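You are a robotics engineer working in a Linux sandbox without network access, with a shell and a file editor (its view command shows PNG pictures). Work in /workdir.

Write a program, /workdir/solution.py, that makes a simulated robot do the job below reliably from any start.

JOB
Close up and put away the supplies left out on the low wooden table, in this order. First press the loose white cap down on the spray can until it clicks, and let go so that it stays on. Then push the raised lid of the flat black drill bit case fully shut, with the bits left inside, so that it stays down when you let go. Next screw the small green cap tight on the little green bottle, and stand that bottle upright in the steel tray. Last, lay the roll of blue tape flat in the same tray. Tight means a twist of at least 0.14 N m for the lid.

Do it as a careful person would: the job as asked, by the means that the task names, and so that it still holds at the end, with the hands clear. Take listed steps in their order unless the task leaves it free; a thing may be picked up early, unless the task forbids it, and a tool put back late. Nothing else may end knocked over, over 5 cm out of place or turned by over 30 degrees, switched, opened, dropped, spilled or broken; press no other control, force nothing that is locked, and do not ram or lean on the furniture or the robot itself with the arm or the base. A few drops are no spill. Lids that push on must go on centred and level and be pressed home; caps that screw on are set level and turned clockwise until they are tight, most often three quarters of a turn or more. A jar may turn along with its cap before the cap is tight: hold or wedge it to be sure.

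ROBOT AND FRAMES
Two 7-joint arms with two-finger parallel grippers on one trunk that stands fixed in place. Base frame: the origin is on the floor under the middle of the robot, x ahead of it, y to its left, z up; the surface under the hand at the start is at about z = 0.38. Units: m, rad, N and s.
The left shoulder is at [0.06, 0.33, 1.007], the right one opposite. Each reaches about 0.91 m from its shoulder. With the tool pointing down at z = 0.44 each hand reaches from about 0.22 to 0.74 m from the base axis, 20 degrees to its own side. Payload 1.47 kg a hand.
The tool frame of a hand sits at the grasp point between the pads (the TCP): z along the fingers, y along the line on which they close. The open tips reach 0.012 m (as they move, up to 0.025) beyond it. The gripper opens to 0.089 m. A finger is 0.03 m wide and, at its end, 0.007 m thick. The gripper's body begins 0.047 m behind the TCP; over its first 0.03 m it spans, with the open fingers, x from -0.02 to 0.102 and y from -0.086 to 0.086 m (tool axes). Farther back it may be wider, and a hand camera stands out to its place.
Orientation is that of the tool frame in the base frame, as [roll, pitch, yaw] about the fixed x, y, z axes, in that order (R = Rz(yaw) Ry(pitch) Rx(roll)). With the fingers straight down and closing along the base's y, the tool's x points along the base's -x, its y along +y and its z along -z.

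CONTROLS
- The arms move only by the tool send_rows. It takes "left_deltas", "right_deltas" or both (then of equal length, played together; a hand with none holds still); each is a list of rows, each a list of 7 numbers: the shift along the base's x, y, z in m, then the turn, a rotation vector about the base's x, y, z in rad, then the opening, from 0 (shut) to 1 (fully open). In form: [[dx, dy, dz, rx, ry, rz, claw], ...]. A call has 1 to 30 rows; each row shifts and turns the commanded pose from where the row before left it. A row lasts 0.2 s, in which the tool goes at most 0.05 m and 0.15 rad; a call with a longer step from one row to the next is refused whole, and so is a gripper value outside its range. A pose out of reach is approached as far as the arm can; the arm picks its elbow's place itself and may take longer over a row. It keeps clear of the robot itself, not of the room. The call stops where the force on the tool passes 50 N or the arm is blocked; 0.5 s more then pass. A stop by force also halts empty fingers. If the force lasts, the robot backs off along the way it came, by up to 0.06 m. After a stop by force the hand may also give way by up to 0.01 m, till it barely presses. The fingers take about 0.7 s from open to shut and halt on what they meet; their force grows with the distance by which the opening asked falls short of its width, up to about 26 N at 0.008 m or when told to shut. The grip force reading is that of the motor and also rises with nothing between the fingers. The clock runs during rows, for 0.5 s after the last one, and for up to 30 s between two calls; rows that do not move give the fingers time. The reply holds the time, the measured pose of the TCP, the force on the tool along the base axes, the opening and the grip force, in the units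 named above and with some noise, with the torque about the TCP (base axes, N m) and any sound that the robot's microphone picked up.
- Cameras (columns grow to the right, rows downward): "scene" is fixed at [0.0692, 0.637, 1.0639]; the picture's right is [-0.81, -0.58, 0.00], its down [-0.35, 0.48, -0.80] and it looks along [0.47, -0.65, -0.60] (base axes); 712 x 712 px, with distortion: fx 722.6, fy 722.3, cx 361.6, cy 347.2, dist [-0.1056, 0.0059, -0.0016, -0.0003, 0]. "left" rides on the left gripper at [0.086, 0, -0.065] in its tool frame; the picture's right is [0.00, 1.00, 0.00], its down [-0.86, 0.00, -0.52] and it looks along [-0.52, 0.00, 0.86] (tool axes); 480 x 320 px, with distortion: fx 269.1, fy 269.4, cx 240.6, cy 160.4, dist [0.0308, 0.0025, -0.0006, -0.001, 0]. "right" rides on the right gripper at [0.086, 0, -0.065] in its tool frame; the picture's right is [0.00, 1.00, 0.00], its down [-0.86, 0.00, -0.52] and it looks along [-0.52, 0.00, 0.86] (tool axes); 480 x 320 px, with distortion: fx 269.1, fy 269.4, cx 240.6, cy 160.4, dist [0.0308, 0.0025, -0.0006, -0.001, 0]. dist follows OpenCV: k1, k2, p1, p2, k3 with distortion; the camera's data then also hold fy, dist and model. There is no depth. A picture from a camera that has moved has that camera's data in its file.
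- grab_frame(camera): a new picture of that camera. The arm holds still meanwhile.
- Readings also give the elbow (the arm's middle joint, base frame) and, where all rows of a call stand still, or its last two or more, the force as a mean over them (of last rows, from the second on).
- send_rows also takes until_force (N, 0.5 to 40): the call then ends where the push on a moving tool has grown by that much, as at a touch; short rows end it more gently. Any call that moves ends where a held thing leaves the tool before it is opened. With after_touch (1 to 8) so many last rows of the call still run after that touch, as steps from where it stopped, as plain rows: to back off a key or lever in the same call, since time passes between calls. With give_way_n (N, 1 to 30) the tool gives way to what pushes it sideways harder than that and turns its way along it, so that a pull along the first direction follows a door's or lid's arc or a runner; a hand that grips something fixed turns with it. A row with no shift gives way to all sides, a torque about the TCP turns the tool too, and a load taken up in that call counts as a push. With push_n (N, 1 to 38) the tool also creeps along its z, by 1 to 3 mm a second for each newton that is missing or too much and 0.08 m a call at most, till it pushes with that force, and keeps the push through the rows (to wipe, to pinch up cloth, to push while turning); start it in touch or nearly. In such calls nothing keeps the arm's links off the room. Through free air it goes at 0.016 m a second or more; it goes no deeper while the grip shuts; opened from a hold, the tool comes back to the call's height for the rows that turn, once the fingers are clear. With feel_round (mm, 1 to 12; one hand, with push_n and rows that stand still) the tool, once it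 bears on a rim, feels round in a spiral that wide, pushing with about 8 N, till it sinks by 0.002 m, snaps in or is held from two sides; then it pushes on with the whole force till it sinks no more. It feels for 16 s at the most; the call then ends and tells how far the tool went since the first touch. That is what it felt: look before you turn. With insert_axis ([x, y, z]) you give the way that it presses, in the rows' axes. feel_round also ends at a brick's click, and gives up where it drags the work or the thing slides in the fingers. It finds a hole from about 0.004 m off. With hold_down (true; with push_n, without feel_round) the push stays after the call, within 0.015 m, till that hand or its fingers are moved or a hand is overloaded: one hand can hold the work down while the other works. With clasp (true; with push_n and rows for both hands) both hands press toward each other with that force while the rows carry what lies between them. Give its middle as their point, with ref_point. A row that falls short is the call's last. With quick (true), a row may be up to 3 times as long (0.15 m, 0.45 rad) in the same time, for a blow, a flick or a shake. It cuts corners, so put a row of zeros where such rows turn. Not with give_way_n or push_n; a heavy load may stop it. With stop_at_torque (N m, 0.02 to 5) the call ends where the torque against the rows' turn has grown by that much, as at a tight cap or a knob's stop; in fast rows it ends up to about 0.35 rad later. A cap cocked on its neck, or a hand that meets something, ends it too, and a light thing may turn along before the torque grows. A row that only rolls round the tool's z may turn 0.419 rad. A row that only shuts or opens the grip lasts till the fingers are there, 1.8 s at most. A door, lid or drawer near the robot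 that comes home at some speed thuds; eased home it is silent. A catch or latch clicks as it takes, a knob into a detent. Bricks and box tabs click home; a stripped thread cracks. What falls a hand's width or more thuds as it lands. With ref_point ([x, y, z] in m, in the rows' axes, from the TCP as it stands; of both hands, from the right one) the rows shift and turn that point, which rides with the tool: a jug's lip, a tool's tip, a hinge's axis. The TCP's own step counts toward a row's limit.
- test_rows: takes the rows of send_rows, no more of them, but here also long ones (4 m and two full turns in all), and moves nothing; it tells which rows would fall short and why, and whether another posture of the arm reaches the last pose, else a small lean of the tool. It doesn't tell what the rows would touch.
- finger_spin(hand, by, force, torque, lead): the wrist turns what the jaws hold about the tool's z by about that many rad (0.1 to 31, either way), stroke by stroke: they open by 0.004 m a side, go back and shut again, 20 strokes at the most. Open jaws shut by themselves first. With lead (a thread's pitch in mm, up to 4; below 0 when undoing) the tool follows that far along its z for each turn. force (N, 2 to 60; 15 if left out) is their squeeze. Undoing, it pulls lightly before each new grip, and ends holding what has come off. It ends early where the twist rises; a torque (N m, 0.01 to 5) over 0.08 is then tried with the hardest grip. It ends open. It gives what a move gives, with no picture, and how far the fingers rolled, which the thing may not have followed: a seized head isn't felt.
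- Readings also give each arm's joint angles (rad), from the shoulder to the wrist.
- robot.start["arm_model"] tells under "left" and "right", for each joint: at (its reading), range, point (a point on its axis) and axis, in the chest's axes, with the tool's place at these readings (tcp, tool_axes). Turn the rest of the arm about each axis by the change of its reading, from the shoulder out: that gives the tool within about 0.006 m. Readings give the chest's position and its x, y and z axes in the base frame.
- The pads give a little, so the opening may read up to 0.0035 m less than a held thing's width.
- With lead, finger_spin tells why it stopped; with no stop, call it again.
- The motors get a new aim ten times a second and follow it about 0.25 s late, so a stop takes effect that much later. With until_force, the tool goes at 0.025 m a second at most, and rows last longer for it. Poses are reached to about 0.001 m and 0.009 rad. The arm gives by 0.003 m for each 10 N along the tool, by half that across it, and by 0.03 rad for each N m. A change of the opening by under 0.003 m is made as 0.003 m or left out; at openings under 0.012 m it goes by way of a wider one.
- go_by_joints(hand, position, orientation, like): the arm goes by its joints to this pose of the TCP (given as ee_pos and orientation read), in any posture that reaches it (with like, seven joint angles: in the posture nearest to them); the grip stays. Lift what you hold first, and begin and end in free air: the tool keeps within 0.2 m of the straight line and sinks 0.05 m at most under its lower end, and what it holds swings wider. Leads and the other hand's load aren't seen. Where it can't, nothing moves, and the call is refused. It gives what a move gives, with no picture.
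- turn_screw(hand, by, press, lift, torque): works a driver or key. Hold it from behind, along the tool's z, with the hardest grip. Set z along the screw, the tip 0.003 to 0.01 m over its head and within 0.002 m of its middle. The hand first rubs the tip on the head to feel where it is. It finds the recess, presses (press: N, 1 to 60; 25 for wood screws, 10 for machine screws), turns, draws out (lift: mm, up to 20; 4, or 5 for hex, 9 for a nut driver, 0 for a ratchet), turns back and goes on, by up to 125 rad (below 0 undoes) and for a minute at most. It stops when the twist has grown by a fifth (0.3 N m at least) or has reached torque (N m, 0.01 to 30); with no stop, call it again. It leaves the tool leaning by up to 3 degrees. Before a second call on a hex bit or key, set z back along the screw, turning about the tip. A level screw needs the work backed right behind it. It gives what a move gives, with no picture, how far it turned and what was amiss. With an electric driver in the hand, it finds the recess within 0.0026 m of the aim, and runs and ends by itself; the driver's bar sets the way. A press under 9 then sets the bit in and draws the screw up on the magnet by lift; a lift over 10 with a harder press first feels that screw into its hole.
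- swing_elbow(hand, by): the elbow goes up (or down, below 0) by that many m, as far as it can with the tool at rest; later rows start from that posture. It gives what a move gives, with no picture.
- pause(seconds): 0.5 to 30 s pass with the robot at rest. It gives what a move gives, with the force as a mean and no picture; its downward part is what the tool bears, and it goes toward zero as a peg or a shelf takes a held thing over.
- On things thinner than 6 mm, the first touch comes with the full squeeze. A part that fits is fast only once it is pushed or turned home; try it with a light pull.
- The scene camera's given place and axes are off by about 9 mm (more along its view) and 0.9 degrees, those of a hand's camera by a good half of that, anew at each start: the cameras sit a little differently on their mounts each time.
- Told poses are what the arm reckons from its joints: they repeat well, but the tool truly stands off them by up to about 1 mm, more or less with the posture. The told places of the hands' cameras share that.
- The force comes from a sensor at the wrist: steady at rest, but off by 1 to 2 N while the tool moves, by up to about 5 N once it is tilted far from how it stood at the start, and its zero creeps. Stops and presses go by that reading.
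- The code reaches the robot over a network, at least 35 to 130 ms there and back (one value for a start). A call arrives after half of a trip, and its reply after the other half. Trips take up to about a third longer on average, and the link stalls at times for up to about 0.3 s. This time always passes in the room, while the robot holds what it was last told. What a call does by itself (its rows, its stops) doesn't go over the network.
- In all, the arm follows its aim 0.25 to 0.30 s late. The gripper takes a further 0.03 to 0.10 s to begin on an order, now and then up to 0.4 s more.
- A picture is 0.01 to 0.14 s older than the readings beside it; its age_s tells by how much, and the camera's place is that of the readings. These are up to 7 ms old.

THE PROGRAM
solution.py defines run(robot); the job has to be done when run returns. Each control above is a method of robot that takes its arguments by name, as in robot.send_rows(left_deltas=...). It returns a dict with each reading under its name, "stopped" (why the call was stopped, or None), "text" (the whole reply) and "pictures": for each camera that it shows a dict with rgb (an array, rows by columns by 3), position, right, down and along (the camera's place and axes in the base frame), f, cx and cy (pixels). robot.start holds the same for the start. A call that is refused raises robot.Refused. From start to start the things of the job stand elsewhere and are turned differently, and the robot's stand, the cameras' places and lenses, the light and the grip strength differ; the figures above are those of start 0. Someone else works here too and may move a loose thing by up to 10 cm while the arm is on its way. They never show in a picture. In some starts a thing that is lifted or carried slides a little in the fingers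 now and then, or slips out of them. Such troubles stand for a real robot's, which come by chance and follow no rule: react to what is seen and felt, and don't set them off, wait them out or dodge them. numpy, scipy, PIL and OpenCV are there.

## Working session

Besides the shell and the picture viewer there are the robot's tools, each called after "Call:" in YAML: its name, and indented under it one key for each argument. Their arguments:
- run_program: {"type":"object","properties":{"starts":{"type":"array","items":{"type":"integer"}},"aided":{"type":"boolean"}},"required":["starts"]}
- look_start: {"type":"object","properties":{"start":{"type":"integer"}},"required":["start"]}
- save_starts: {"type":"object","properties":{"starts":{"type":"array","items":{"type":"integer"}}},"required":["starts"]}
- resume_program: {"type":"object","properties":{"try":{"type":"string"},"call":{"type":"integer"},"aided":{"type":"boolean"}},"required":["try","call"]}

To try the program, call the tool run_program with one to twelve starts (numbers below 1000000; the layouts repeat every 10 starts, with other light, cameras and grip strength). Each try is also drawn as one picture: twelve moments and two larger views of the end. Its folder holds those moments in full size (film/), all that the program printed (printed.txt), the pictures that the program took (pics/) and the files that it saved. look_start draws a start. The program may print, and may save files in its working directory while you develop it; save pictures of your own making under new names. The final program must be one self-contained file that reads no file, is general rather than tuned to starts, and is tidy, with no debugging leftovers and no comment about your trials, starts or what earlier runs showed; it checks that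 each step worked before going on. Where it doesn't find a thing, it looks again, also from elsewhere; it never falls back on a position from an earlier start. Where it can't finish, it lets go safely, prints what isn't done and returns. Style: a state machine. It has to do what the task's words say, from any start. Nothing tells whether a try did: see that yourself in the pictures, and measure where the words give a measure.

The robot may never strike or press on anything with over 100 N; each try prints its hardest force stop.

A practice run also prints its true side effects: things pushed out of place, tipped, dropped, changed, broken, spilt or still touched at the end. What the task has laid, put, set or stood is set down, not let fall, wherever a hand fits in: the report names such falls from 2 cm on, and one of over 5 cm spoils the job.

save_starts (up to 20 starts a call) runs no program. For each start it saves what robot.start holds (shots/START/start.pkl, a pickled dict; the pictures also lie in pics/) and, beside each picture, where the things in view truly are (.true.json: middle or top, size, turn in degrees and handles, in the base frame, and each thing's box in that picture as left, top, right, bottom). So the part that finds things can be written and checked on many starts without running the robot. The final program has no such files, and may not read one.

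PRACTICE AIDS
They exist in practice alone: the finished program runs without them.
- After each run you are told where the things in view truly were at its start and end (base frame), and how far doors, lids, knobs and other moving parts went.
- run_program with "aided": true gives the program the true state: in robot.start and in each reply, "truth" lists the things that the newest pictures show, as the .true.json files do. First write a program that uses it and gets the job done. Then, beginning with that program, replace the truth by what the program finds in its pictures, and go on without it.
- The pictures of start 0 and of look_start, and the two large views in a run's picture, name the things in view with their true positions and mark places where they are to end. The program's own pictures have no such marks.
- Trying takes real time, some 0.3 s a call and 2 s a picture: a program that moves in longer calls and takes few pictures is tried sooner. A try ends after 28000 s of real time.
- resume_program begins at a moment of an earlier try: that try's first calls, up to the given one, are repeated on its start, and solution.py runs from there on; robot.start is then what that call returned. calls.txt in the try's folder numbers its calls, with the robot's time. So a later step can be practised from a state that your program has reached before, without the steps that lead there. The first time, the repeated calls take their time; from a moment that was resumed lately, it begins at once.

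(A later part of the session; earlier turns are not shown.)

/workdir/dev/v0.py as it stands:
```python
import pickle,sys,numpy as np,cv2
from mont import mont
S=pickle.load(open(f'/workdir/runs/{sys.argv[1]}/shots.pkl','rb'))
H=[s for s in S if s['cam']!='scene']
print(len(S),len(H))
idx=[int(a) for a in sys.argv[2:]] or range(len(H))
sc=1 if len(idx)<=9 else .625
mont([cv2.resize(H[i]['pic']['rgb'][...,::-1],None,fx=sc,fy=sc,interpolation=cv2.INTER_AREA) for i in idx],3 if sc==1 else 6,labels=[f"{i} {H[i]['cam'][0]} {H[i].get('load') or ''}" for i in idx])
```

```bash
cd /workdir/dev && cat parts/d_job.py
```

```text
# ---------------------------------------------------------------- the job

TRAVEL = 0.64
TILTS = (0.0, 0.15, 0.3, 0.45, 0.6)
STROKE = 0.4
TIGHT = 0.22
ELBOW_UP, ELBOW_OUT = 0.2, 1.0


def yaws_of(side):
    return OUTWARD[side] * np.arange(-1.5, 5.4, 0.15)


def descent(poses, *heights):
    """Paths that come down on the poses from these heights above them."""
    return np.stack([moved(poses, up=height) for height in heights], -2)


def hold_path(spot, yaw, tilt):
    """How a slanted hand comes down behind the bottle and in round its body."""
    grip = pose_of(spot + 0.068 * UP, yaw, tilt)
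    grip = moved(grip, -0.012 * tool_axes(grip)[..., 2])
    back = -heading(grip[..., 3])
    return np.stack([moved(grip, 0.03 * back, 0.19, -0.6, -0.35), moved(grip, 0.03 * back, 0.14, 0.0, -0.25),
                     moved(grip, 0.03 * back, 0.08, 0.0, -0.15), moved(grip, 0.025 * back, 0.01), grip], -2)


def screw_path(spot, yaw):
    """How the other hand, facing the one that holds, comes down on the neck and makes a stroke."""
    seated = grasp_of(GREEN_CAP, 0.0).pose_at(spot + CAP_SEAT[BOTTLE] * UP, yaw + np.pi)
    return np.stack([moved(seated, up=0.05, yaw=STROKE), moved(seated, yaw=STROKE), seated,
                     moved(seated, yaw=-STROKE)], -2)


def aside_of(hold):
    """Where the screwing hand swings its elbow out of the way of the arm that holds, and back."""
    return pose_of(np.array([0.52, hold[-1, 1] + 0.2, TRAVEL + 0.01]), hold[-1, 3] + np.pi, 0.0)


class State(enum.Enum):
    SURVEY = enum.auto()
    FETCH_WHITE_CAP = enum.auto()
    FIT_WHITE_CAP = enum.auto()
    PRESS_WHITE_CAP = enum.auto()
    SHUT_CASE = enum.auto()
    STAGE_BOTTLE = enum.auto()
    HOLD_BOTTLE = enum.auto()
    FETCH_GREEN_CAP = enum.auto()
    SEAT_GREEN_CAP = enum.auto()
    TIGHTEN = enum.auto()
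    STOW_BOTTLE = enum.auto()
    STOW_TAPE = enum.auto()
    CHECK = enum.auto()
    RECOVER = enum.auto()
    GIVE_UP = enum.auto()
    END = enum.auto()


class Job:
    def __init__(self, robot):
        self.link = Link(robot)
        self.left, self.right = Arm(self.link, 'left'), Arm(self.link, 'right')
        self.arms = (self.left, self.right)
        self.room = Room()
        self.room.parking = {arm.side: arm.home for arm in self.arms}
        self.things = self.room.things
        self.sight = Sight(robot, self.room)
        self.hold = None
        self.clicked = self.tight = False
        self.screwed = 0.0
        self.setbacks = 0

    def run(self):
        state = State.SURVEY
        while state is not State.END:
            print(state.name.lower().replace('_', ' '))
            try:
                state = getattr(self, state.name.lower())()
            except Setback as setback:
                print(f'  setback: {setback}')
                self.setbacks += 1
                state = State.RECOVER if self.setbacks <= 3 else State.GIVE_UP

    def open_steps(self):
        """The steps that are not done, in their order, each with the state that begins it."""
        def stowed(name):
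            return name in self.things and TRAY in self.things and self.room.in_tray(name)

        def closed(name):
            return name in self.things and self.things[name].closed

        steps = [(closed(CAN), State.FETCH_WHITE_CAP, 'the white cap is not on the can'),
                 (self.clicked, State.PRESS_WHITE_CAP, 'the white cap is not pressed home'),
                 (closed(CASE), State.SHUT_CASE, 'the drill bit case is not shut'),
                 (closed(BOTTLE) and self.tight, State.STAGE_BOTTLE, 'the green cap is not tight on the bottle'),
                 (stowed(BOTTLE), State.STOW_BOTTLE, 'the bottle does not stand in the tray'),
                 (stowed(TAPE), State.STOW_TAPE, 'the tape does not lie in the tray')]
        return [(state, words) for done, state, words in steps if not done]

    def next_step(self):
        return next((state for state, _ in self.open_steps()), State.CHECK)

    # -------------------------------------------------- getting there

    def other(self, arm):
        return self.right if arm is self.left else self.left

    def routes(self, arm, goal):
        """Clear ways to a pose, the shortest first. Loads go low; empty hands go over everything."""
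        start = arm.aim
        near = apart(start, goal) < 0.04 and abs(start[3] - goal[3]) < 0.4
        lowest = min(start[2], goal[2]) if arm.load or near else min(start[2], TRAVEL) if self.hold is not None else TRAVEL
        vias = [None, *grid(np.arange(0.34, 0.6, 0.06), np.arange(-0.36, 0.37, 0.06))]
        ways = []
        for height, via in itertools.product(np.arange(lowest, max(lowest, 0.72) + 0.01, 0.02), vias):
            way = [moved(pose, up=max(0.0, height - pose[2])) for pose in (start, goal)]
            if via is not None:
                share = apart(start, via) / (apart(start, via) + apart(via, goal) + 1e-9)
                way.insert(1, np.concatenate([via, (way[0] + share * (way[1] - way[0]))[2:]]))
            ways.append((sum(apart(a, b) for a, b in zip(way, way[1:])) + 3 * height + 0.03 * len(way), way + [goal]))
        for _, way in sorted(ways, key=lambda item: item[0])[:400]:
            poses = sampled([start] + way)
            if np.isfinite(reach_cost(arm.side, poses[len(poses) // 10:])).all():
                gaps = self.room.gaps(arm.side, poses, arm.span, load=arm.load)
                gaps = np.column_stack([gaps, arm.gap_to(self.other(arm), poses)])
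                needed = np.minimum(0.025, np.minimum(gaps[0], gaps[-1]) - 0.002)
                if (gaps.min(0) > needed).all() and gaps[-1, -1] > 0:
                    yield way

    def can_return(self, arm, path):
        """Whether an arm can follow a path, clear of the other arm, and get back to its parking place unwound."""
        back = [moved(path[-1], up=max(0.0, TRAVEL - path[-1][2])), self.room.parking[arm.side]]
        if self.hold is not None:
            back = []
        trail, links = arm.trail(arm.joints, [arm.aim, *path, *back], self.room)
        if trail is None or abs(trail[-1, 4]) > 0.6 and self.hold is None:
            return False
        other = self.other(arm)
        gaps = link_gap(links, other.chain.links(other.joints))
        return gaps.min() > min(0.02, gaps[0] - 0.005)

    def travel(self, arm, path):
        """Goes to the first pose of a path if the arm can also follow the rest. Returns whether it did."""
        for way in itertools.islice(self.routes(arm, path[0]), 0, 22, 3):
            whole = [*way, *path[1:]]
            if self.can_return(arm, whole) and self.link.fits({arm.side: arm.trial_rows(whole)}):
                arm.go(*way)
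                return True
        return False

    def parking(self, arm):
        poses = raised(arm.side, 0.39, OUTWARD[arm.side] * np.arange(-0.1, 0.46, 0.02))
        roomy = self.room.gaps(arm.side, poses, FULL)[:, 1:].min(-1) > 0.06
        return poses[roomy & (OUTWARD[arm.side] * (poses[:, 1] - arm.home[1]) < 0.11)][-1]

    def park(self, arm):
        goal = self.room.parking[arm.side]
        if np.abs(arm.pose - goal).max() > 0.05 and not self.travel(arm, [goal]):
            arm.go(moved(arm.aim, up=max(0.0, 0.7 - arm.pose[2]), tilt=-arm.aim[4]))
            if not self.travel(arm, [goal]):
                raise Setback(f'the {arm.side} hand finds no way back')

    def make_way(self, arm):
        other = self.other(arm)
        if not other.load and not (self.hold is not None and other is self.right):
            self.park(other)

    def travel_to_best(self, options, what):
        """Of the options (cost, arm, path), goes to the start of the best that the arm can follow."""
        failed = []
        for cost, arm, path in sorted((o for o in options if np.isfinite(o[0])), key=lambda o: o[0]):
            if any(arm is other and np.abs((path - tried) * [10, 10, 10, 1, 3]).max() < 0.4 for other, tried in failed):
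                continue
            self.make_way(arm)
            print('    try', what, arm.side, 'cost %.2f' % cost, path[-1])  #DEV
            if self.travel(arm, path):
                return arm, path
            failed.append((arm, path))
            if len(failed) == 10:
                break
        raise Setback(f'no clear way to the {what}')

    def options(self, arm, paths, width, skip=(), extra=0.0):
        cost = self.room.cost(arm.side, paths, width, skip, arm.load) + extra
        cost += 0.12 * np.abs(paths[:, 0, 3] - arm.pose[3]) + np.abs(paths[:, -1, 4])
        return [(c, arm, path) for c, path in zip(cost, paths)]

    def approach(self, name, plan):
        """Brings a hand over a thing and looks at it there, starting anew if it is not where it was."""
        for _ in range(4):
            if name not in self.things:
                self.search(name)
            was = self.things[name]
            arm, path = self.travel_to_best(plan(), name)
            if not self.sight.find(name, [self.sight.look(arm)]):
                self.search(name, arm)
                continue
            now = self.things[name]
            if apart(was.at, now.at) < 0.008 and abs(wrap(was.yaw - now.yaw)) < 0.1:
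                return arm, moved(path, now.at - was.at)
            print('    MOVED', name, was.at, now.at)  #DEV
        raise Setback(f'the {name} does not stay put')

    def search(self, name, arm=None):
        """Looks for a thing from higher up."""
        if arm:
            self.travel(arm, [moved(arm.aim, -0.05 * heading(arm.pose[3]), up=0.1)])
            if self.sight.find(name, [self.sight.look(arm)], anywhere=True):
                return
        raise Setback(f'the {name} is not to be seen')

    # -------------------------------------------------- taking and setting down

    def placings(self, arm, load, points, hover):
        """Paths, at every yaw, on which a load is set on one of these points."""
        poses = load.pose_at(np.atleast_2d(points)[:, None], yaws_of(arm.side)).reshape(-1, 5)
        return descent(poses, hover, hover / 2, 0.015, 0.0)

    def take(self, name, onward, arms=None, tilts=TILTS, yaw=None):
        """Picks a thing up. `onward` tells what it costs to deliver a given load with a given arm."""
        def plan():
            options = []
            for arm, tilt in itertools.product(arms or self.arms, tilts):
                load = grasp_of(name, tilt)
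                paths = self.placings(arm, load, self.things[name].at, 0.07)
                extra = onward(arm, load) + (0.0 if yaw is None else 0.15 * np.abs(paths[:, 0, 3] - yaw))
                extra = extra + self.room.cost(arm.side, paths[:, -1:], load.width, [name]) / 2
                extra = extra + (4 * tilt if HEIGHT[name] < 0.03 else 0.0)
                options += self.options(arm, paths, min(load.width + 0.024, FULL), [name], extra)
            return options

        for _ in range(3):
            for arm in arms or self.arms:
                if arm.width < FULL and self.hold is None or arm is self.left:
                    arm.width = FULL
            arm, path = self.approach(name, plan)
            load = grasp_of(name, path[-1, 4])
            arm.width = min(load.width + 0.024, FULL)
            arm.go(path[1] if name != WHITE_CAP else path[0])
            if not arm.feel(path[-1]):
                was = self.things[name]
                if self.sight.find(name, [self.sight.look(arm)]) and apart(was.at, self.things[name].at) < 0.006:
                    arm.settle(moved(path[-1], self.things[name].at - was.at))
                    width = arm.grip(0.0)
                    if -0.2 * load.width - 0.002 < width - load.width < 0.008:
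                        arm.load, load.width = load, width
                        del self.things[name]
                        arm.go(moved(arm.aim, up=0.025))
                        return arm
                    arm.grip(load.width + 0.024)
            arm.go(path[0])
        raise Setback(f'the {name} cannot be gripped')

    def set_down(self, arm, point, yaw, opening=0.012):
        """Lowers the load on a point till it is borne, lets go and draws back. Returns whether it did."""
        load = arm.load
        goal = load.pose_at(point, yaw)
        above = moved(goal, up=max(arm.pose[2] - goal[2], 0.02))
        arm.settle(above)
        if not arm.feel(moved(goal, up=-0.008)) or arm.pose[2] - goal[2] > 0.005:
            print('    set-down height off', arm.pose[2] - goal[2])  #DEV
            arm.go(above)
            return False
        self.things[load.name] = Thing(load.name, np.array(point), closed=load.name == BOTTLE and self.tight)
        arm.grip(load.width + opening)
        arm.go(moved(arm.aim, up=0.07))
        arm.grip(FULL)
        return True

    def set_on_table(self, arm, spots):
        name = arm.load.name
        for _ in range(3):
            self.sight.inspect_load(arm, self.sight.look(arm))
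            paths = self.placings(arm, arm.load, spots, 0.03)
            _, path = self.travel_to_best(self.options(arm, paths, arm.span + 0.012), f'place for the {name}')
            spot = path[-1, :3] + tool_axes(path[-1]) @ arm.load.foot
            self.sight.inspect_load(arm, self.sight.look(arm))
            if self.set_down(arm, spot, path[-1, 3]):
                if not self.sight.find(name, [self.sight.look(arm)]):
                    raise Setback(f'the {name} does not stand where it was put')
                return
        raise Setback(f'the {name} cannot be set down')

    def shift(self, name, spots):
        """Moves a thing to one of these places on the table."""
        def onward(arm, load):
            return self.room.cost(arm.side, self.placings(arm, load, spots, 0.03), load.width + 0.012, load=load).min()

        self.set_on_table(self.take(name, onward), spots)

    def free_spots(self, name, near, count=4):
        spots = self.room.spots(0.02)
        roomy = np.minimum(self.room.free_radius(spots, [name]) - RADIUS[name], 0.04)
        return spots[np.argsort(apart(spots, near) - 8 * roomy)[:count]]

    # -------------------------------------------------- states

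    def survey(self):
        views = []
        for arm in self.arms:
            out = OUTWARD[arm.side]
            arm.go(pose_of(arm.home[:3], arm.aim[3] + bearing(arm.side, arm.home) - bearing(arm.side, arm.aim), 0.0))
            arm.straighten()
            views.append(self.sight.look(arm))
            arm.go(moved(arm.home, (-0.02, -out * 0.06, -0.06), yaw=out * 1.05, tilt=-0.05))
            views.append(self.sight.look(arm))
        self.sight.survey(views)
        self.room.parking = {arm.side: self.parking(arm) for arm in self.arms}
        return self.next_step()

    def fetch_white_cap(self):
        def onward(arm, load):
            paths = self.placings(arm, load, self.things[CAN].at + CAP_SEAT[CAN] * UP, 0.06)
            return self.room.cost(arm.side, paths, FULL, [CAN], load).min()

        self.take(WHITE_CAP, onward)
        return State.FIT_WHITE_CAP
< truncated lines 320-330 >
...      self.sight.inspect_load(arm, self.sight.latest)
        goal = arm.load.pose_at(self.things[CAN].at + CAP_SEAT[CAN] * UP, path[-1, 3])
        arm.settle(moved(goal, up=0.04))
        if not arm.feel(moved(goal, up=-0.008)) or arm.pose[2] - goal[2] > 0.008:
            arm.go(moved(goal, up=0.06))
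            raise Setback('the white cap does not come down on the can')
        self.clicked = self.press(arm, 17.0, 0.014)
        arm.grip(FULL)
        self.things[CAN].closed = True
        arm.go(moved(arm.aim, up=0.07))
        if not self.sight.find(CAN, [self.sight.look(arm)]) or not self.things[CAN].closed:
            self.clicked = False
            raise Setback('the white cap did not stay on the can')
        return self.next_step()

    def press(self, arm, force, depth):
        """Presses down by steps till it snaps or the force is reached, and eases off. Returns whether it snapped."""
        rest, start = arm.read('contact_force')[2], arm.aim[2]
        while not self.link.snapped and start - arm.aim[2] < depth and arm.read('contact_force')[2] - rest < force:
            arm.nudge(up=-0.002)
        snapped = self.link.snapped
        arm.nudge(up=max(arm.pose[2] - arm.aim[2], 0.0), rows=2)
        return snapped

    def press_white_cap(self):
        top = CAP_SEAT[CAN] + HEIGHT[WHITE_CAP]

        def plan():
            options = []
            for arm, tilt in itertools.product(self.arms, TILTS):
                tips = pose_of(self.things[CAN].at + UP * (top + 0.015 * np.sin(tilt)), yaws_of(arm.side), tilt)
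                tips = moved(tips, -tip_length(0.0) * tool_axes(tips)[..., 2] + 0.012 * np.sign(tilt) * heading(tips[:, 3]))
                options += self.options(arm, descent(tips, 0.05, 0.0), FULL, [CAN])
            return options

        arm, path = self.approach(CAN, plan)
        arm.grip(0.0)
        if arm.feel(moved(path[-1], up=-0.006)):
            snapped = self.press(arm, 30.0, 0.024)
            self.clicked = snapped or arm.pose[2] - path[-1, 2] < 0.0015
        arm.go(path[0])
        arm.grip(FULL)
        if not self.clicked:
            raise Setback('the white cap does not go home')
        return self.next_step()

    def shut_case(self):
        def plan():
            case, options = self.things[CASE], []
            back = heading(case.yaw)
            angles = np.radians([90, 90, 90, 70, 50, 30, 15, 0])[:, None]
            lid = case.at + CASE_SIZE[0] * back + (CASE_SIZE[2] + 0.005) * UP
            lid = lid + 0.044 * (np.sin(angles) * UP - np.cos(angles) * back) + (0.012 + 0.004 * np.sin(angles)) * back
            lid[:2] += (0.018 - 0.056 * min(np.cos(case.lid), 0.0)) * back
            lid[0] += 0.06 * UP
            lid[-1] = lid[-2] * [1, 1, 0] + (TABLE + 0.0255) * UP
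            for arm, tilt, aside in itertools.product(self.arms, TILTS[:4], (-0.035, 0.0, 0.035)):
                points = lid + aside * heading(case.yaw + np.pi / 2) + 0.015 * np.sin(tilt) * UP
                paths = pose_of(points[None], yaws_of(arm.side)[:, None], tilt)
                paths = moved(paths, -tip_length(0.0) * tool_axes(paths)[..., 2])
                askew = 0.5 * np.abs(np.sin(paths[:, 0, 3] - case.yaw)) + 15 * abs(aside)
                options += self.options(arm, paths, 0.0, [CASE], askew + self.room.cost(arm.side, paths[:, :1], FULL, [CASE]))
            return options

        arm, path = self.approach(CASE, plan)
        arm.grip(0.0)
        if arm.feel(path[1]):
            arm.go(path[0])
            raise Setback('something is in the way behind the lid')
        arm.feel(*path[2:-1], force=8.0)
        if arm.feel(moved(path[-1], up=-0.006)):
            self.press(arm, 10.0, 0.012)
        height = arm.pose[2] - path[-1, 2]
        arm.go(moved(arm.aim, up=0.09))
        arm.grip(FULL)
        if not self.sight.find(CASE, [self.sight.look(arm)]) or not self.things[CASE].closed or height > 0.004:
            self.things[CASE].closed = False
            raise Setback('the lid of the case is not down')
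        return self.next_step()

    def holds(self, spots, margin, worst=np.inf):
        """Yields (spot, yaw, tilt) at which the right hand can hold the bottle while the left one screws."""
        rows = np.array([[*spot, bearing('right', spot) + off_line, tilt] for spot in spots
                         for off_line in (-0.9, -0.75, -0.6, -0.45, -0.3) for tilt in (0.87, 0.96)])
        spot, yaw, tilt = rows[:, :3], rows[:, 3], rows[:, 4]
        cost = 4 * np.abs(apart(spot, SHOULDER['right']) - 0.54) + np.abs(yaw - bearing('right', spot) + 0.5) + 4 * (0.96 - tilt)
        cost += self.room.cost('right', hold_path(spot, yaw, tilt), FULL, [BOTTLE])
        cost += self.room.cost('left', screw_path(spot, yaw), 0.04, [BOTTLE, GREEN_CAP, 'right'])
        if GREEN_CAP in self.things:
            cost += 20 * np.clip(0.2 - apart(spot, self.things[GREEN_CAP].at), 0, None)
        left, right = self.arms
        for i in np.argsort(cost)[:150]:
            if cost[i] >= worst:
                return
            hold, strokes = hold_path(spot[i], yaw[i], tilt[i]), screw_path(spot[i], yaw[i])
            aside = aside_of(hold)
            _, holder = right.trail(right.chain.straight(right.home), [right.home, *hold], self.room, margin)
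            joints, _ = left.trail(left.chain.straight(left.home), [left.home, aside], self.room)
            if holder is not None and joints is not None:
                joints = left.chain.swung(joints[-1], aside, ELBOW_OUT)
                _, screwer = left.trail(joints, [aside, moved(strokes[0], up=0.06), *strokes], self.room)
                if screwer is not None: print('    hold', rows[i], 'cost %.2f' % cost[i], 'gap %.3f' % link_gap(screwer, holder[-1]).min(), 'rank', (cost < cost[i]).sum())  #DEV
                if screwer is not None and link_gap(screwer, holder[-1]).min() > 0.02 + margin / 15:
                    yield spot[i], yaw[i], tilt[i]

    def stage_bottle(self):
        """Brings bottle and cap to where the two hands can work on them."""
        if not self.things[BOTTLE].closed:
            paths = self.placings(self.left, grasp_of(GREEN_CAP, 0.0), self.things[GREEN_CAP].at, 0.07)
            if self.room.cost('left', paths, 0.05, [GREEN_CAP]).min() > 8:
                self.shift(GREEN_CAP, self.free_spots(GREEN_CAP, [0.45, 0.25]))
        if not self.room.in_tray(BOTTLE) and next(self.holds([self.things[BOTTLE].at], 0.22, 5.0), None):
            return State.HOLD_BOTTLE
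        spots = self.room.spots(0.02)
        spots = spots[self.room.free_radius(spots, [BOTTLE]) > RADIUS[BOTTLE] + 0.015]
        hold = next(self.holds(spots, 0.22), None)
        if not hold:
            raise Setback('there is no room to hold the bottle')
        self.shift(BOTTLE, hold[0])
        return State.HOLD_BOTTLE

    def hold_bottle(self):
        arm = self.right
        self.park(self.left)
        self.park(arm)
        arm.go(arm.home)
        arm.straighten()
        hold = next(self.holds([self.things[BOTTLE].at], 0.1), None)
        if not hold or not self.travel(arm, [*hold_path(*hold), *hold_path(*hold)[-2::-1]]):
            raise Setback('the bottle cannot be held where it stands')
        self.hold = hold_path(*hold)
        arm.go(self.hold[1])
        if not self.sight.find(BOTTLE, [self.sight.look(arm)]) or apart(self.things[BOTTLE].at, hold[0]) > 0.01:
            raise Setback('the bottle is not where it stood')
        self.hold = hold_path(self.things[BOTTLE].at, *hold[1:])
        arm.go(self.hold[2])
        if arm.feel(*self.hold[3:], force=5.0):
            raise Setback('the holding hand met something')
        arm.settle(self.hold[-1])
        if abs(arm.grip(0.0) - 2 * RADIUS[BOTTLE]) > 0.005:
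            raise Setback('the bottle is not between the fingers')
        if not self.travel(self.left, [aside_of(self.hold)]):
            raise Setback('the screwing hand cannot get ready')
        self.left.swing(ELBOW_OUT)
        return State.TIGHTEN if self.things[BOTTLE].closed else State.FETCH_GREEN_CAP

    def let_bottle_go(self):
        left, right = self.arms
        if left.pose[2] < 0.7 and self.travel(left, [aside_of(self.hold)]):
            left.swing(ELBOW_UP)
        self.park(left)
        path, self.hold = self.hold, None
        right.grip(FULL)
        right.go(*[pose for pose in path[-2::-1] if pose[2] > right.pose[2]])
        self.park(right)
        if not left.load:
            left.go(left.home)
            left.straighten()

    def fetch_green_cap(self):
        self.take(GREEN_CAP, lambda arm, load: 0.0, [self.left], [0.0], self.hold[-1, 3] + np.pi)
        return State.SEAT_GREEN_CAP

    def seat_green_cap(self):
        arm = self.left

        def plan():
            return [(0.0, arm, screw_path(self.things[BOTTLE].at, self.hold[-1, 3]))]

        self.sight.inspect_load(arm, self.sight.look(arm))
        _, path = self.approach(BOTTLE, plan)
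        self.sight.inspect_load(arm, self.sight.latest)
        goal = arm.load.pose_at(self.things[BOTTLE].at + CAP_SEAT[BOTTLE] * UP, path[0, 3])
        arm.settle(moved(goal, up=0.018))
        if not arm.feel(moved(goal, up=-0.006), force=3.0):
            raise Setback('the green cap missed the neck')
        if arm.pose[2] - goal[2] > 0.004:
            arm.nudge(rows=2, push_n=8, feel_round=4)
        if abs(arm.pose[2] - goal[2]) > 0.004:
            arm.go(moved(goal, up=0.05))
            raise Setback('the green cap does not sit on the neck')
        self.things[BOTTLE].at = (arm.pose[:3] + arm.axes @ arm.load.foot) * [1, 1, 0] + TABLE * UP
        self.things[BOTTLE].closed, self.screwed = True, 0.0
        arm.grip(0.04)
        return State.TIGHTEN

    def tighten(self):
        arm = self.left
        path = screw_path(self.things[BOTTLE].at, self.hold[-1, 3])
        if apart(arm.pose, path[0]) > 0.01:
            _, path = self.approach(BOTTLE, lambda: [(0.0, arm, path)])
            arm.grip(0.04)
        start, twist = path[1], 0.0
        for _ in range(14):
            sunk = 0.0025 * min(self.screwed / 4.7, 1.0)
            arm.settle(moved(start, up=-0.0005 - sunk))
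            rest = arm.read('torque')[2]
            if abs(arm.grip(0.0) - 2 * RADIUS[GREEN_CAP]) > 0.003:
                raise Setback('the green cap is not between the fingers')
            stopped = twist > 0.08 or arm.nudge(-0.0004, -2 * STROKE, 8, stop_at_torque=0.13)
            twist = arm.read('torque')[2] - rest
            while (stopped or twist > 0.08) and twist < TIGHT and start[3] - arm.pose[3] < 2 * STROKE + 0.1:
                arm.nudge(yaw=-0.04)
                twist = arm.read('torque')[2] - rest
            self.screwed += start[3] - arm.pose[3]
            print('    screwed %.2f twist %.2f holder %.2f' % (self.screwed, twist, self.right.read('torque')[2]))  #DEV
            arm.grip(0.04)
            if twist >= TIGHT:
                break
        else:
            raise Setback('the green cap does not get tight')
        if self.screwed < 2.5:
            raise Setback('the green cap is cocked')
        self.tight = True
        arm.go(moved(arm.aim, up=0.07))
        self.let_bottle_go()
        return self.next_step()

    def tray_points(self, name):
        """Places on the tray's floor for a thing, clear of the walls and of what lies there."""
        tray = self.things[TRAY]
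        x, y = np.subtract(TRAY_FLOOR[:2], RADIUS[name] + 0.005)
        local = grid([-x, -x + 0.006, x - 0.006, x], np.linspace(-y, y, 5), [TRAY_FLOOR[2]])
        return tray.at + local @ turned(tray.yaw).T

    def tray_cost(self, arm, load, points):
        paths = self.placings(arm, load, points, 0.04)
        return self.room.cost(arm.side, paths, load.width + 0.007, load=load).reshape(len(points), -1).min(-1)

    def room_for_tape(self, point):
        """What it would cost to lay the tape in the tray with the bottle standing on this point."""
        bottle = self.things.get(BOTTLE)
        self.things[BOTTLE] = Thing(BOTTLE, point, closed=True)
        points = self.tray_points(TAPE)
        points = points[apart(points, point) > 0.06]
        cost = min(self.tray_cost(arm, grasp_of(TAPE, 0.0), points).min() for arm in self.arms)
        self.things.pop(BOTTLE)
        if bottle:
            self.things[BOTTLE] = bottle
        return min(cost, 50.0)

    def stow(self, name):
        def choices():
            points = self.tray_points(name)
            if name == TAPE:
                return points, np.zeros(len(points))
            points = points[[1, 2, 3, -4, -3, -2]]
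            return points, np.array([self.room_for_tape(point) for point in points])

        def plan():
            points, later = choices()
            paths = self.placings(arm, arm.load, points, 0.04)
            return self.options(arm, paths, arm.span + 0.007, extra=np.repeat(later, len(paths) // len(points)))

        def onward(arm, load):
            return (self.tray_cost(arm, load, points) + later).min()

        points, later = choices()
        arm = self.take(name, onward)
        for _ in range(3):
            self.sight.inspect_load(arm, self.sight.look(arm))
            _, path = self.approach(TRAY, plan)
            point = path[-1, :3] + tool_axes(path[-1]) @ arm.load.foot
            self.sight.inspect_load(arm, self.sight.latest)
            if self.set_down(arm, point, path[-1, 3], 0.007):
                if not self.sight.find(name, [self.sight.look(arm)]) or not self.room.in_tray(name):
                    raise Setback(f'the {name} is not in the tray')
                return self.next_step()
        raise Setback(f'the {name} does not come down on the floor of the tray')

    def stow_bottle(self):
        return self.stow(BOTTLE)

    def stow_tape(self):
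        return self.stow(TAPE)

    def check(self):
        for arm in self.arms:
            self.park(arm)
        self.sight.survey([self.sight.look(arm) for arm in self.arms])
        if self.open_steps():
            raise Setback(self.open_steps()[0][1])
        print('the job is done')
        return State.END

    def free_hands(self):
        for arm in self.arms:
            if not arm.load and not (arm is self.right and self.hold is not None):
                arm.grip(max(arm.width, arm.read('opening') + 0.012))
        if self.hold is not None:
            self.let_bottle_go()
        for arm in self.arms:
            if arm.load:
                self.set_on_table(arm, self.free_spots(arm.load.name, arm.pose))
        for arm in self.arms:
            self.park(arm)
            arm.grip(FULL)

    def recover(self):
        self.free_hands()
        return State.SURVEY

    def give_up(self):
        try:
            self.free_hands()
        except Setback as setback:
            print(f'  setback: {setback}')
        for _, words in self.open_steps():
            print(f'not done: {words}')
        return State.END


def run(robot):
    Job(robot).run()
```

```bash
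cd /workdir/dev && cat parts/c_motion.py
```

```text
# ---------------------------------------------------------------- room and reach

def hand_spheres(width):
    """The hand as spheres [x, y, z, radius] in its tool frame."""
    tip, pad = tip_length(width), width / 2
    half = [(x, pad + 0.0035, tip - z, 0.004) for x in (-0.011, 0, 0.011) for z in (0.004, 0.013, 0.022)]
    half += [(x, pad + 0.007, tip - z, 0.008) for x in (-0.007, 0.007) for z in (0.034, 0.047)]
    knuckle = 0.043 + 0.35 * width
    half += [(0, (pad + knuckle) / 2, tip - 0.056, 0.014), (0, knuckle, tip - 0.064, 0.015),
             (0, 0.036, -0.068, 0.023), (0, 0.022, -0.098, 0.036), (-0.039, 0.005, -0.093, 0.019)]
    middle = [(0, 0, -0.069, 0.023), (-0.039, 0, -0.108, 0.021), (0.095, 0, -0.078, 0.028),
              (0.06, 0, -0.105, 0.014)] + [(0, 0, -z, 0.048) for z in (0.14, 0.18, 0.22, 0.26)]
    half = np.array(half)
    return np.concatenate([half, half * [1, -1, 1, 1], middle])


def wrist_centre(side, poses):
    along = tool_axes(poses)[..., 2]
    on_axis = poses[..., :3] - 0.247 * along
    inward = SHOULDER[side] - on_axis
    return on_axis + 0.076 * unit(inward - along * np.sum(inward * along, -1, keepdims=True))


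def spheres_at(side, poses, width, load=None):
    """Middles and radii of the spheres that make up hand, load and wrist in these poses."""
    hand = np.concatenate([hand_spheres(width), load.spheres()]) if load else hand_spheres(width)
    wrist = wrist_centre(side, poses)
    bulge = wrist + 0.05 * heading(bearing(side, wrist) + OUTWARD[side] * np.pi / 2)
    points = poses[..., None, :3] + hand[:, :3] @ np.swapaxes(tool_axes(poses), -1, -2)
    return np.concatenate([points, np.stack([wrist, bulge], -2)], -2), np.append(hand[:, 3], [0.055, 0.05])


def bearing(side, points):
    """The heading from a shoulder to these points."""
    way = np.asarray(points)[..., :3] - SHOULDER[side]
    return np.arctan2(way[..., 1], way[..., 0])


def raised(side, x, y, tilt=0.0):
    """Poses high over the table, with the hand's camera turned toward the robot's middle."""
    point = np.stack(np.broadcast_arrays(x, y, 0.76 if tilt else 0.78), -1)
    return pose_of(point, bearing(side, point) + OUTWARD[side] * 0.55, tilt)


def reach_cost(side, poses):
    """Grows as the arm nears its full stretch; infinite beyond it or beyond the wrist's turn."""
    spare = 0.642 - np.linalg.norm(wrist_centre(side, poses) - SHOULDER[side], axis=-1)
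    twist = OUTWARD[side] * (poses[..., 3] - bearing(side, poses))
    cost = 0.012 / (np.clip(spare, 0, 0.07) + 0.006) + 0.8 * np.clip(-twist, 0, None)
    return np.where((spare > 0) & (twist > -0.65) & (twist < 6.0), cost, np.inf)


@dataclass
class Block:
    """An upright box with rounded corners; with a wall thickness, only its sides."""
    middle: np.ndarray
    half: tuple
    yaw: float = 0.0
    corner: float = 0.0
    wall: float = 0.0

    def distance(self, points):
        q = np.abs((points - self.middle) @ turned(self.yaw)) - self.half
        x, y, z = q[..., 0] + self.corner, q[..., 1] + self.corner, q[..., 2]
        side = np.hypot(np.maximum(x, 0), np.maximum(y, 0)) + np.minimum(np.maximum(x, y), 0) - self.corner
        if self.wall:
            side = np.abs(side + self.wall / 2) - self.wall / 2
        return np.hypot(np.maximum(side, 0), np.maximum(z, 0)) + np.minimum(np.maximum(side, z), 0)


def post(at, radius, height):
    return Block(at + UP * height / 2, (radius, radius, height / 2), corner=radius)


def blocks_of(thing):
    name, at = thing.name, thing.at
    if name == TRAY:
        x, y, z = TRAY_RIM
        return [Block(at + UP * z / 2, (x, y, z / 2), thing.yaw, 0.02, x - TRAY_FLOOR[0])]
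    if name == CASE:
        x, y, z = CASE_SIZE
        swing = -np.cos(thing.lid) * heading(thing.yaw) + np.sin(thing.lid) * UP
        hinge = at + x * heading(thing.yaw) + z * UP
        lid = [Block(hinge + swing * part, (0.007, y, 0.007), thing.yaw) for part in (0.015, 0.035, 0.055)]
        return [Block(at + UP * 0.013, (x, y, 0.013), thing.yaw)] + (lid if thing.lid > 0.2 else [])
    if name == BOTTLE:
        return [post(at, RADIUS[name], 0.095), post(at, RADIUS[GREEN_CAP], 0.134 if thing.closed else HEIGHT[name])]
    return [post(at, RADIUS[name], CAP_SEAT[CAN] + HEIGHT[WHITE_CAP] if thing.closed else HEIGHT[name])]


@dataclass
class Load:
    """A thing in a hand: the middle of its foot in the tool frame, and the tilt that keeps it upright."""
    name: str
    width: float
    foot: np.ndarray
    level: float

    def spheres(self):
        rim = (RADIUS[self.name] - 0.003) * heading(np.arange(12) * np.pi / 6)
        levels = np.linspace(0.003, min(HEIGHT[self.name], 0.09) - 0.003, 3)
        points = np.concatenate([rim + UP * level for level in levels] + [[UP * levels[0]]])
        points = self.foot + points @ tool_axes(pose_of(UP, 0.0, self.level))
        return np.column_stack([points, np.full(len(points), 0.003)])

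    def pose_at(self, point, yaw):
        """The hand's pose in which the thing stands upright on this point."""
        pose = pose_of(point, yaw, self.level)
        return moved(pose, -tool_axes(pose) @ self.foot)


def grasp_of(name, tilt):
    """How a thing comes to lie in a hand that takes it from above with this tilt."""
    height, depth = GRASP[name]
    width = 2 * NECK if name == BOTTLE else 2 * RADIUS[name]
    height = max(height, 0.003 + (tip_length(width) - depth) * np.cos(tilt) + 0.015 * abs(np.sin(tilt)))
    return Load(name, width, depth * UP - height * tool_axes(pose_of(UP, 0.0, tilt))[2], tilt)


class Room:
    """What is known to stand where, and how far a hand would keep from it."""

    def __init__(self):
        self.things = {}
        self.wall = None
        self.bolts = []
        self.footprints = []
        self.parking = {}

    def blocks(self, skip=()):
        found = [Block(np.array([0.0, 0.0, 0.71]), (0.15, 0.46, 0.03))]
        if self.wall:
            yaw, offset = self.wall
            found.append(Block(heading(yaw) * (offset + 0.5), (0.5, 3.0, 3.0), yaw))
        for name, thing in self.things.items():
            if name not in skip:
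                found += blocks_of(thing)
        if TRAY in self.things:
            tray = self.things[TRAY]
            found += [post(tray.at + turned(tray.yaw) @ bolt, 0.011, 0.02) for bolt in self.bolts]
        return found

    def gaps(self, side, poses, width, skip=(), load=None, more=()):
        """For each pose, the gap that hand, wrist and load leave to each block."""
        points, radii = spheres_at(side, poses, width, load)
        skip = (*skip, load.name) if load else skip
        return np.stack([(block.distance(points) - radii).min(-1) for block in [*self.blocks(skip), *more]], -1)

    def cost(self, side, paths, width, skip=(), load=None):
        """How cramped each path (an array of poses) is; infinite where it cannot be taken."""
        cost = reach_cost(side, paths).max(-1)
        able = np.isfinite(cost)
        parked = [post(pose[:3] - 0.025 * heading(pose[3]) - 0.17 * UP, 0.095, 0.5)
                  for other, pose in self.parking.items() if other not in (side, *skip)]
        gaps = self.gaps(side, paths[able], width, skip, load, parked).min(-2)
        cramp = 0.02 / (np.clip(gaps, 0, 0.06) + 0.002) - 0.02 / 0.062
        cost[able] += np.where(gaps > 0.0005, cramp, np.inf).sum(-1)
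        return cost

    def spots(self, spacing):
        """Places that are surely on the table: they lie between places where things have stood."""
        hull = cv2.convexHull(np.array(self.footprints, np.float32)[:, :2] * 1000)
        low, high = hull.min((0, 1)) / 1000, hull.max((0, 1)) / 1000
        places = grid(np.arange(low[0], high[0], spacing), np.arange(low[1], high[1], spacing), [TABLE])
        return places[[cv2.pointPolygonTest(hull, (x * 1000, y * 1000), False) >= 0 for x, y, _ in places]]

    def free_radius(self, places, skip=()):
        """How far the nearest thing is from each place on the table."""
        blocks = [Block(b.middle, b.half, b.yaw, b.corner) for b in self.blocks(skip)]
        return np.min([block.distance(places + UP * 0.01) for block in blocks], 0)

    def in_tray(self, name):
        thing, tray = self.things[name], self.things[TRAY]
        inside = np.abs((thing.at - tray.at) @ turned(tray.yaw))[:2] < np.subtract(TRAY_RIM[:2], RADIUS[name] / 2)
        return bool(inside.all())


def sampled(path, spacing=0.02):
    """Poses all along the straight legs of a path."""
    poses = [path[0]]
    for a, b in zip(path, path[1:]):
        steps = int(max(np.linalg.norm((b - a)[:3]), 0.12 * np.abs(b - a)[3:].max()) / spacing) + 1
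        poses += list(np.linspace(a, b, steps + 1)[1:])
    return np.array(poses)


# ---------------------------------------------------------------- arms

LINK_RADIUS = 0.052


class Link:
    """The robot, with its latest readings."""

    def __init__(self, robot):
        self.robot = robot
        self.reply = robot.start

    def call(self, control, **arguments):
        try:
            self.reply = getattr(self.robot, control)(**arguments)
        except self.robot.Refused as refusal:
            raise Setback(f'{control} was refused: {refusal}') from refusal
        trace(self, control, arguments)  #DEV
        return self.reply

    @property
    def snapped(self):
        """Whether the last call was heard to snap something home."""
        return any(word in self.reply['text'] for word in ('snap', 'click'))

    def fits(self, rows):
        """Whether the arms could follow these rows (by side) from where they are."""
        length = max(map(len, rows.values()))
        deltas = {f'{side}_deltas': own + [[0.0] * 6 + own[-1][6:]] * (length - len(own)) for side, own in rows.items()}
        try:
            text = self.robot.test_rows(**deltas)['text']
        except self.robot.Refused as refusal:
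            print('      test refused', refusal)  #DEV
            return False
        if 'fall short' in text: print('      test:', text[:170].replace('\n', ' | '))  #DEV
        return 'fall short' not in text


def link_gap(own, others):
    return np.linalg.norm(own[..., None, :] - others, axis=-1).min((-1, -2)) - 2 * LINK_RADIUS


class Chain:
    """An arm's joints. Like the robot, it follows a path with the least motion of the joints."""

    def __init__(self, side, model, chest):
        self.side = side
        self.rest, self.limits = np.array(model['at']), np.array(model['range']).T
        self.points, self.axes = np.add(model['point'], chest), unit(np.array(model['axis']))
        self.tcp, self.tool = np.add(model['tcp'], chest), np.array(model['tool_axes']).T

    def forward(self, joints):
        """The TCP, the tool's axes, and a point on each joint's axis with its direction."""
        turn, shift, points, axes = np.eye(3), np.zeros(3), [], []
        turns = Rotation.from_rotvec((joints - self.rest)[:, None] * self.axes).as_matrix()
        for point, axis, own in zip(self.points, self.axes, turns):
            points.append(turn @ point + shift)
            axes.append(turn @ axis)
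            shift, turn = shift + turn @ (point - own @ point), turn @ own
        return turn @ self.tcp + shift, turn @ self.tool, np.array(points), np.array(axes)

    def links(self, joints):
        """Middles of the spheres that make up the arm; its elbow and its wrist bulge outward."""
        tcp, tool, points, axes = self.forward(joints)
        line = np.linspace(points[4] - axes[4] * ((points[4] - points[3]) @ axes[4]), points[4], 5)
        bulges = np.concatenate([np.outer([0.07, 0.06, 0.06, 0.04], axes[3]), np.outer([0.035, 0.06], axes[5])])
        outer = np.concatenate([points[3:4], line]) + OUTWARD[self.side] * bulges
        return np.concatenate([points[2:4], line, outer, tcp - np.outer([0.247, 0.17], tool[:, 2])])

    def swung(self, joints, pose, third):
        """The joints at the same pose with the elbow swung round till the third joint reads so."""
        joints = joints.copy()
        for value in np.repeat(np.linspace(joints[2], third, 5), 4):
            joints[2] = value
            joints += np.clip(self.step(joints, pose, np.arange(7) != 2), -0.3, 0.3)
        return joints

    def straight(self, pose):
        """The joints at a raised pose with the elbow up and the wrist unwound."""
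        out, ahead = OUTWARD[self.side], bearing(self.side, pose)
        return self.swung(np.array([-out * ahead - 0.3, 0.3, 0.5, 2.4, -0.1, 0.7, out * (pose[3] - ahead) - 3.0]), pose, 0.5)

    def margins(self, joints):
        return np.minimum(joints - self.limits[0], self.limits[1] - joints)

    def step(self, joints, pose, free=np.ones(7)):
        """The least change of the free joints that brings the tool toward a pose."""
        tcp, tool, points, axes = self.forward(joints)
        error = np.append(pose[:3] - tcp, 0.3 * Rotation.from_matrix(tool_axes(pose) @ tool.T).as_rotvec())
        jacobian = free[:, None] * np.hstack([np.cross(axes, tcp - points), 0.3 * axes])
        return jacobian @ np.linalg.solve(jacobian.T @ jacobian + 1e-4 * np.eye(6), error)

    def follow(self, joints, poses, margin):
        """The joints at each pose of a path; None if one of them comes too near its end."""
        needed, trail = np.minimum(margin, self.margins(joints) - 0.02), [joints]
        for pose in poses:
            trail.append(trail[-1] + self.step(trail[-1], pose))
            if (self.margins(trail[-1]) < needed).any() or np.abs(trail[-1] - trail[-2]).max() > 0.6:
                return None
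        return np.array(trail)


class Arm:
    """One arm. Rows count from the pose last commanded, so that pose is kept as `aim`."""

    def __init__(self, link, side):
        self.link, self.side = link, side
        self.width = FULL
        self.load = None
        self.aim, self.aim_axes = np.zeros(5), None
        self.chain = Chain(side, link.reply['arm_model'][side], link.reply['chest position'])
        self.aim_at_reading()
        self.home = raised(side, 0.42, self.pose[1], -0.2)

    def read(self, name):
        return np.array(self.link.reply[f'{self.side}_{name}'], float)

    @property
    def axes(self):
        return Rotation.from_euler('xyz', self.read('orientation')).as_matrix()

    @property
    def joints(self):
        return self.read('joint angles')

    @property
    def pose(self):
        axes = self.axes
        yaw = self.aim[3] + wrap(np.arctan2(-axes[0, 1], axes[1, 1]) - self.aim[3])
        return pose_of(self.read('ee_pos'), yaw, np.arctan2(axes[:, 2] @ heading(yaw), -axes[2, 2]))

    @property
    def span(self):
        """The opening that the fingers have, or are about to have."""
        return self.load.width if self.load else self.width

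    def aim_at_reading(self):
        self.aim, self.aim_axes = self.pose, self.axes

    def gap_to(self, other, poses):
        """How far this hand would be from the other hand in each of these poses."""
        points, radii = spheres_at(self.side, poses, self.span, self.load)
        others, other_radii = (part[:-2] for part in spheres_at(other.side, other.pose, other.read('opening')))
        return (np.linalg.norm(points[..., None, :] - others, axis=-1) - radii[:, None] - other_radii).min((-1, -2))

    def trail(self, joints, path, room, margin=0.08):
        """The joints and links along a path, if the joints have room and the links keep clear of everything."""
        trail = self.chain.follow(joints, sampled(path, 0.01), margin)
        if trail is None:
            return None, None
        links = np.array([self.chain.links(joints) for joints in trail[::3]])
        gaps = np.array([block.distance(links[:, :-2]).min(-1) - LINK_RADIUS for block in room.blocks()])
        return (trail, links) if (gaps.min(1) > np.minimum(0.015, gaps[:, 0] - 0.003)).all() else (None, None)

    def take_up(self, pose, joints):
        """From close by, takes up a pose in the posture that these joints give."""
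        if np.abs(joints - self.joints).max() > 0.2:
            print('    take up', self.joints, joints)  #DEV
            self.link.call('go_by_joints', hand=self.side, position=pose[:3].tolist(), like=joints.tolist(),
                           orientation=Rotation.from_matrix(tool_axes(pose)).as_euler('xyz').tolist())
            self.aim = pose
            self.aim_at_reading()
        self.go(pose)

    def straighten(self):
        self.take_up(self.home, self.chain.straight(self.home))

    def swing(self, third):
        pose = self.aim
        for value in np.linspace(self.joints[2], third, 3)[1:]:
            self.take_up(pose, self.chain.swung(self.joints, pose, value))

    def steps(self, path, step, turn):
        """A path cut into one pose for each row."""
        poses = [self.aim]
        for goal in path:
            change = goal - poses[-1]
            count = int(max(np.linalg.norm(change[:3]) / step, np.hypot(*change[3:]) / turn)) + 1
            poses += list(np.linspace(poses[-1], goal, count + 1)[1:])
        return np.array(poses[1:])

    def rows(self, poses):
        shifts = np.diff(poses[:, :3], axis=0, prepend=[self.aim[:3]])
        axes = np.concatenate([[self.aim_axes], tool_axes(poses)])
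        spins = Rotation.from_matrix(axes[1:] @ np.swapaxes(axes[:-1], 1, 2)).as_rotvec()
        return np.column_stack([shifts, spins, np.full(len(poses), self.width / FULL)]).tolist()

    def trial_rows(self, path):
        return self.rows(self.steps(path, 0.3, 1.2))

    def send(self, poses, **options):
        """Plays one row for each pose. Returns whether one of the options' stops ended them early."""
        for first in range(0, len(poses), 24):
            part = poses[first:first + 24]
            reply = self.link.call('send_rows', **{f'{self.side}_deltas': self.rows(part)}, **options)
            fell_short = 'out of reach' in reply['text']
            if reply['stopped'] and "row's line" in reply['stopped']:
                line = sampled([self.aim, *part], 0.0002)
                self.aim = line[np.argmin(np.linalg.norm(line[:, :3] - self.read('ee_pos'), axis=1))]
                self.aim_axes = tool_axes(self.aim)
            elif reply['stopped'] or fell_short:
                self.aim_at_reading()
            else:
                self.aim, self.aim_axes = part[-1], tool_axes(part[-1])
            if self.load and self.read('opening') < 0.6 * self.load.width:
                name, self.load = self.load.name, None
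                raise Setback(f'the {name} slipped from the fingers')
            if fell_short or reply['stopped'] and (not options or 'blocked' in reply['stopped']):
                raise Setback(f'the {self.side} arm did not get through: {reply["stopped"] or "out of reach"}')
            if reply['stopped']:
                return True
        return False

    def go(self, *path):
        """Moves along the legs of a path, coming to rest at each corner."""
        for goal in path:
            if np.abs(goal - self.aim).max() > 0.0002:
                self.send(self.steps([goal], 0.025 if self.load else 0.04, 0.115))

    def settle(self, goal):
        """Goes to a pose in free air and makes up for what the arm is off by."""
        self.go(goal)
        if np.linalg.norm((goal - self.pose)[:3]) > 0.0015:
            self.aim = self.aim + 0.7 * (self.pose - self.aim) * [1, 1, 1, 0, 0]
            self.go(goal)

    def feel(self, *path, force=3.5):
        """Moves slowly along a path. Returns whether something was touched on the way."""
        return self.send(self.steps(path, 0.005, 0.1), until_force=force)

    def nudge(self, up=0.0, yaw=0.0, rows=1, **options):
        """Changes the commanded pose, whatever holds the tool back from it."""
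        return self.send(np.linspace(self.aim, moved(self.aim, up=up, yaw=yaw), rows + 1)[1:], **options)

    def grip(self, width):
        self.load, self.width = None, float(min(width, FULL))
        self.nudge()
        return float(self.read('opening'))
```

```bash
cd /workdir/dev && sed -n 315,335p parts/d_job.py; cat mont.py; python3 v0.py 021_start26
```

```text
            paths = self.placings(arm, load, self.things[CAN].at + CAP_SEAT[CAN] * UP, 0.06)
            return self.room.cost(arm.side, paths, FULL, [CAN], load).min()

        self.take(WHITE_CAP, onward)
        return State.FIT_WHITE_CAP

    def fit_white_cap(self):
        arm = next(arm for arm in self.arms if arm.load)

        def plan():
            seat = self.things[CAN].at + CAP_SEAT[CAN] * UP
            return self.options(arm, self.placings(arm, arm.load, seat, 0.06), FULL, [CAN])

        self.sight.inspect_load(arm, self.sight.look(arm))
        _, path = self.approach(CAN, plan)
        self.sight.inspect_load(arm, self.sight.latest)
        goal = arm.load.pose_at(self.things[CAN].at + CAP_SEAT[CAN] * UP, path[-1, 3])
        arm.settle(moved(goal, up=0.04))
        if not arm.feel(moved(goal, up=-0.008)) or arm.pose[2] - goal[2] > 0.008:
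            arm.go(moved(goal, up=0.06))
            raise Setback('the white cap does not come down on the can')
import cv2, numpy as np, sys, glob, os
def mont(ims, cols=3, out='/workdir/pics/m0.png', labels=None):
    h=max(i.shape[0] for i in ims); w=max(i.shape[1] for i in ims)
    rows=(len(ims)+cols-1)//cols
    M=np.zeros((rows*h,cols*w,3),np.uint8)
    for k,i in enumerate(ims):
        if i.ndim==2: i=cv2.cvtColor(i,cv2.COLOR_GRAY2BGR)
        y,x=k//cols*h,k%cols*w
        M[y:y+i.shape[0],x:x+i.shape[1]]=i
        if labels: cv2.putText(M,str(labels[k]),(x+3,y+14),0,0.45,(0,255,255),1)
    cv2.imwrite(out,M)
if __name__=='__main__':
    cols=int(sys.argv[1]); fs=sys.argv[2:]
    mont([cv2.imread(f) for f in fs],cols,labels=[os.path.basename(f)[:-4] for f in fs])
36 35
```

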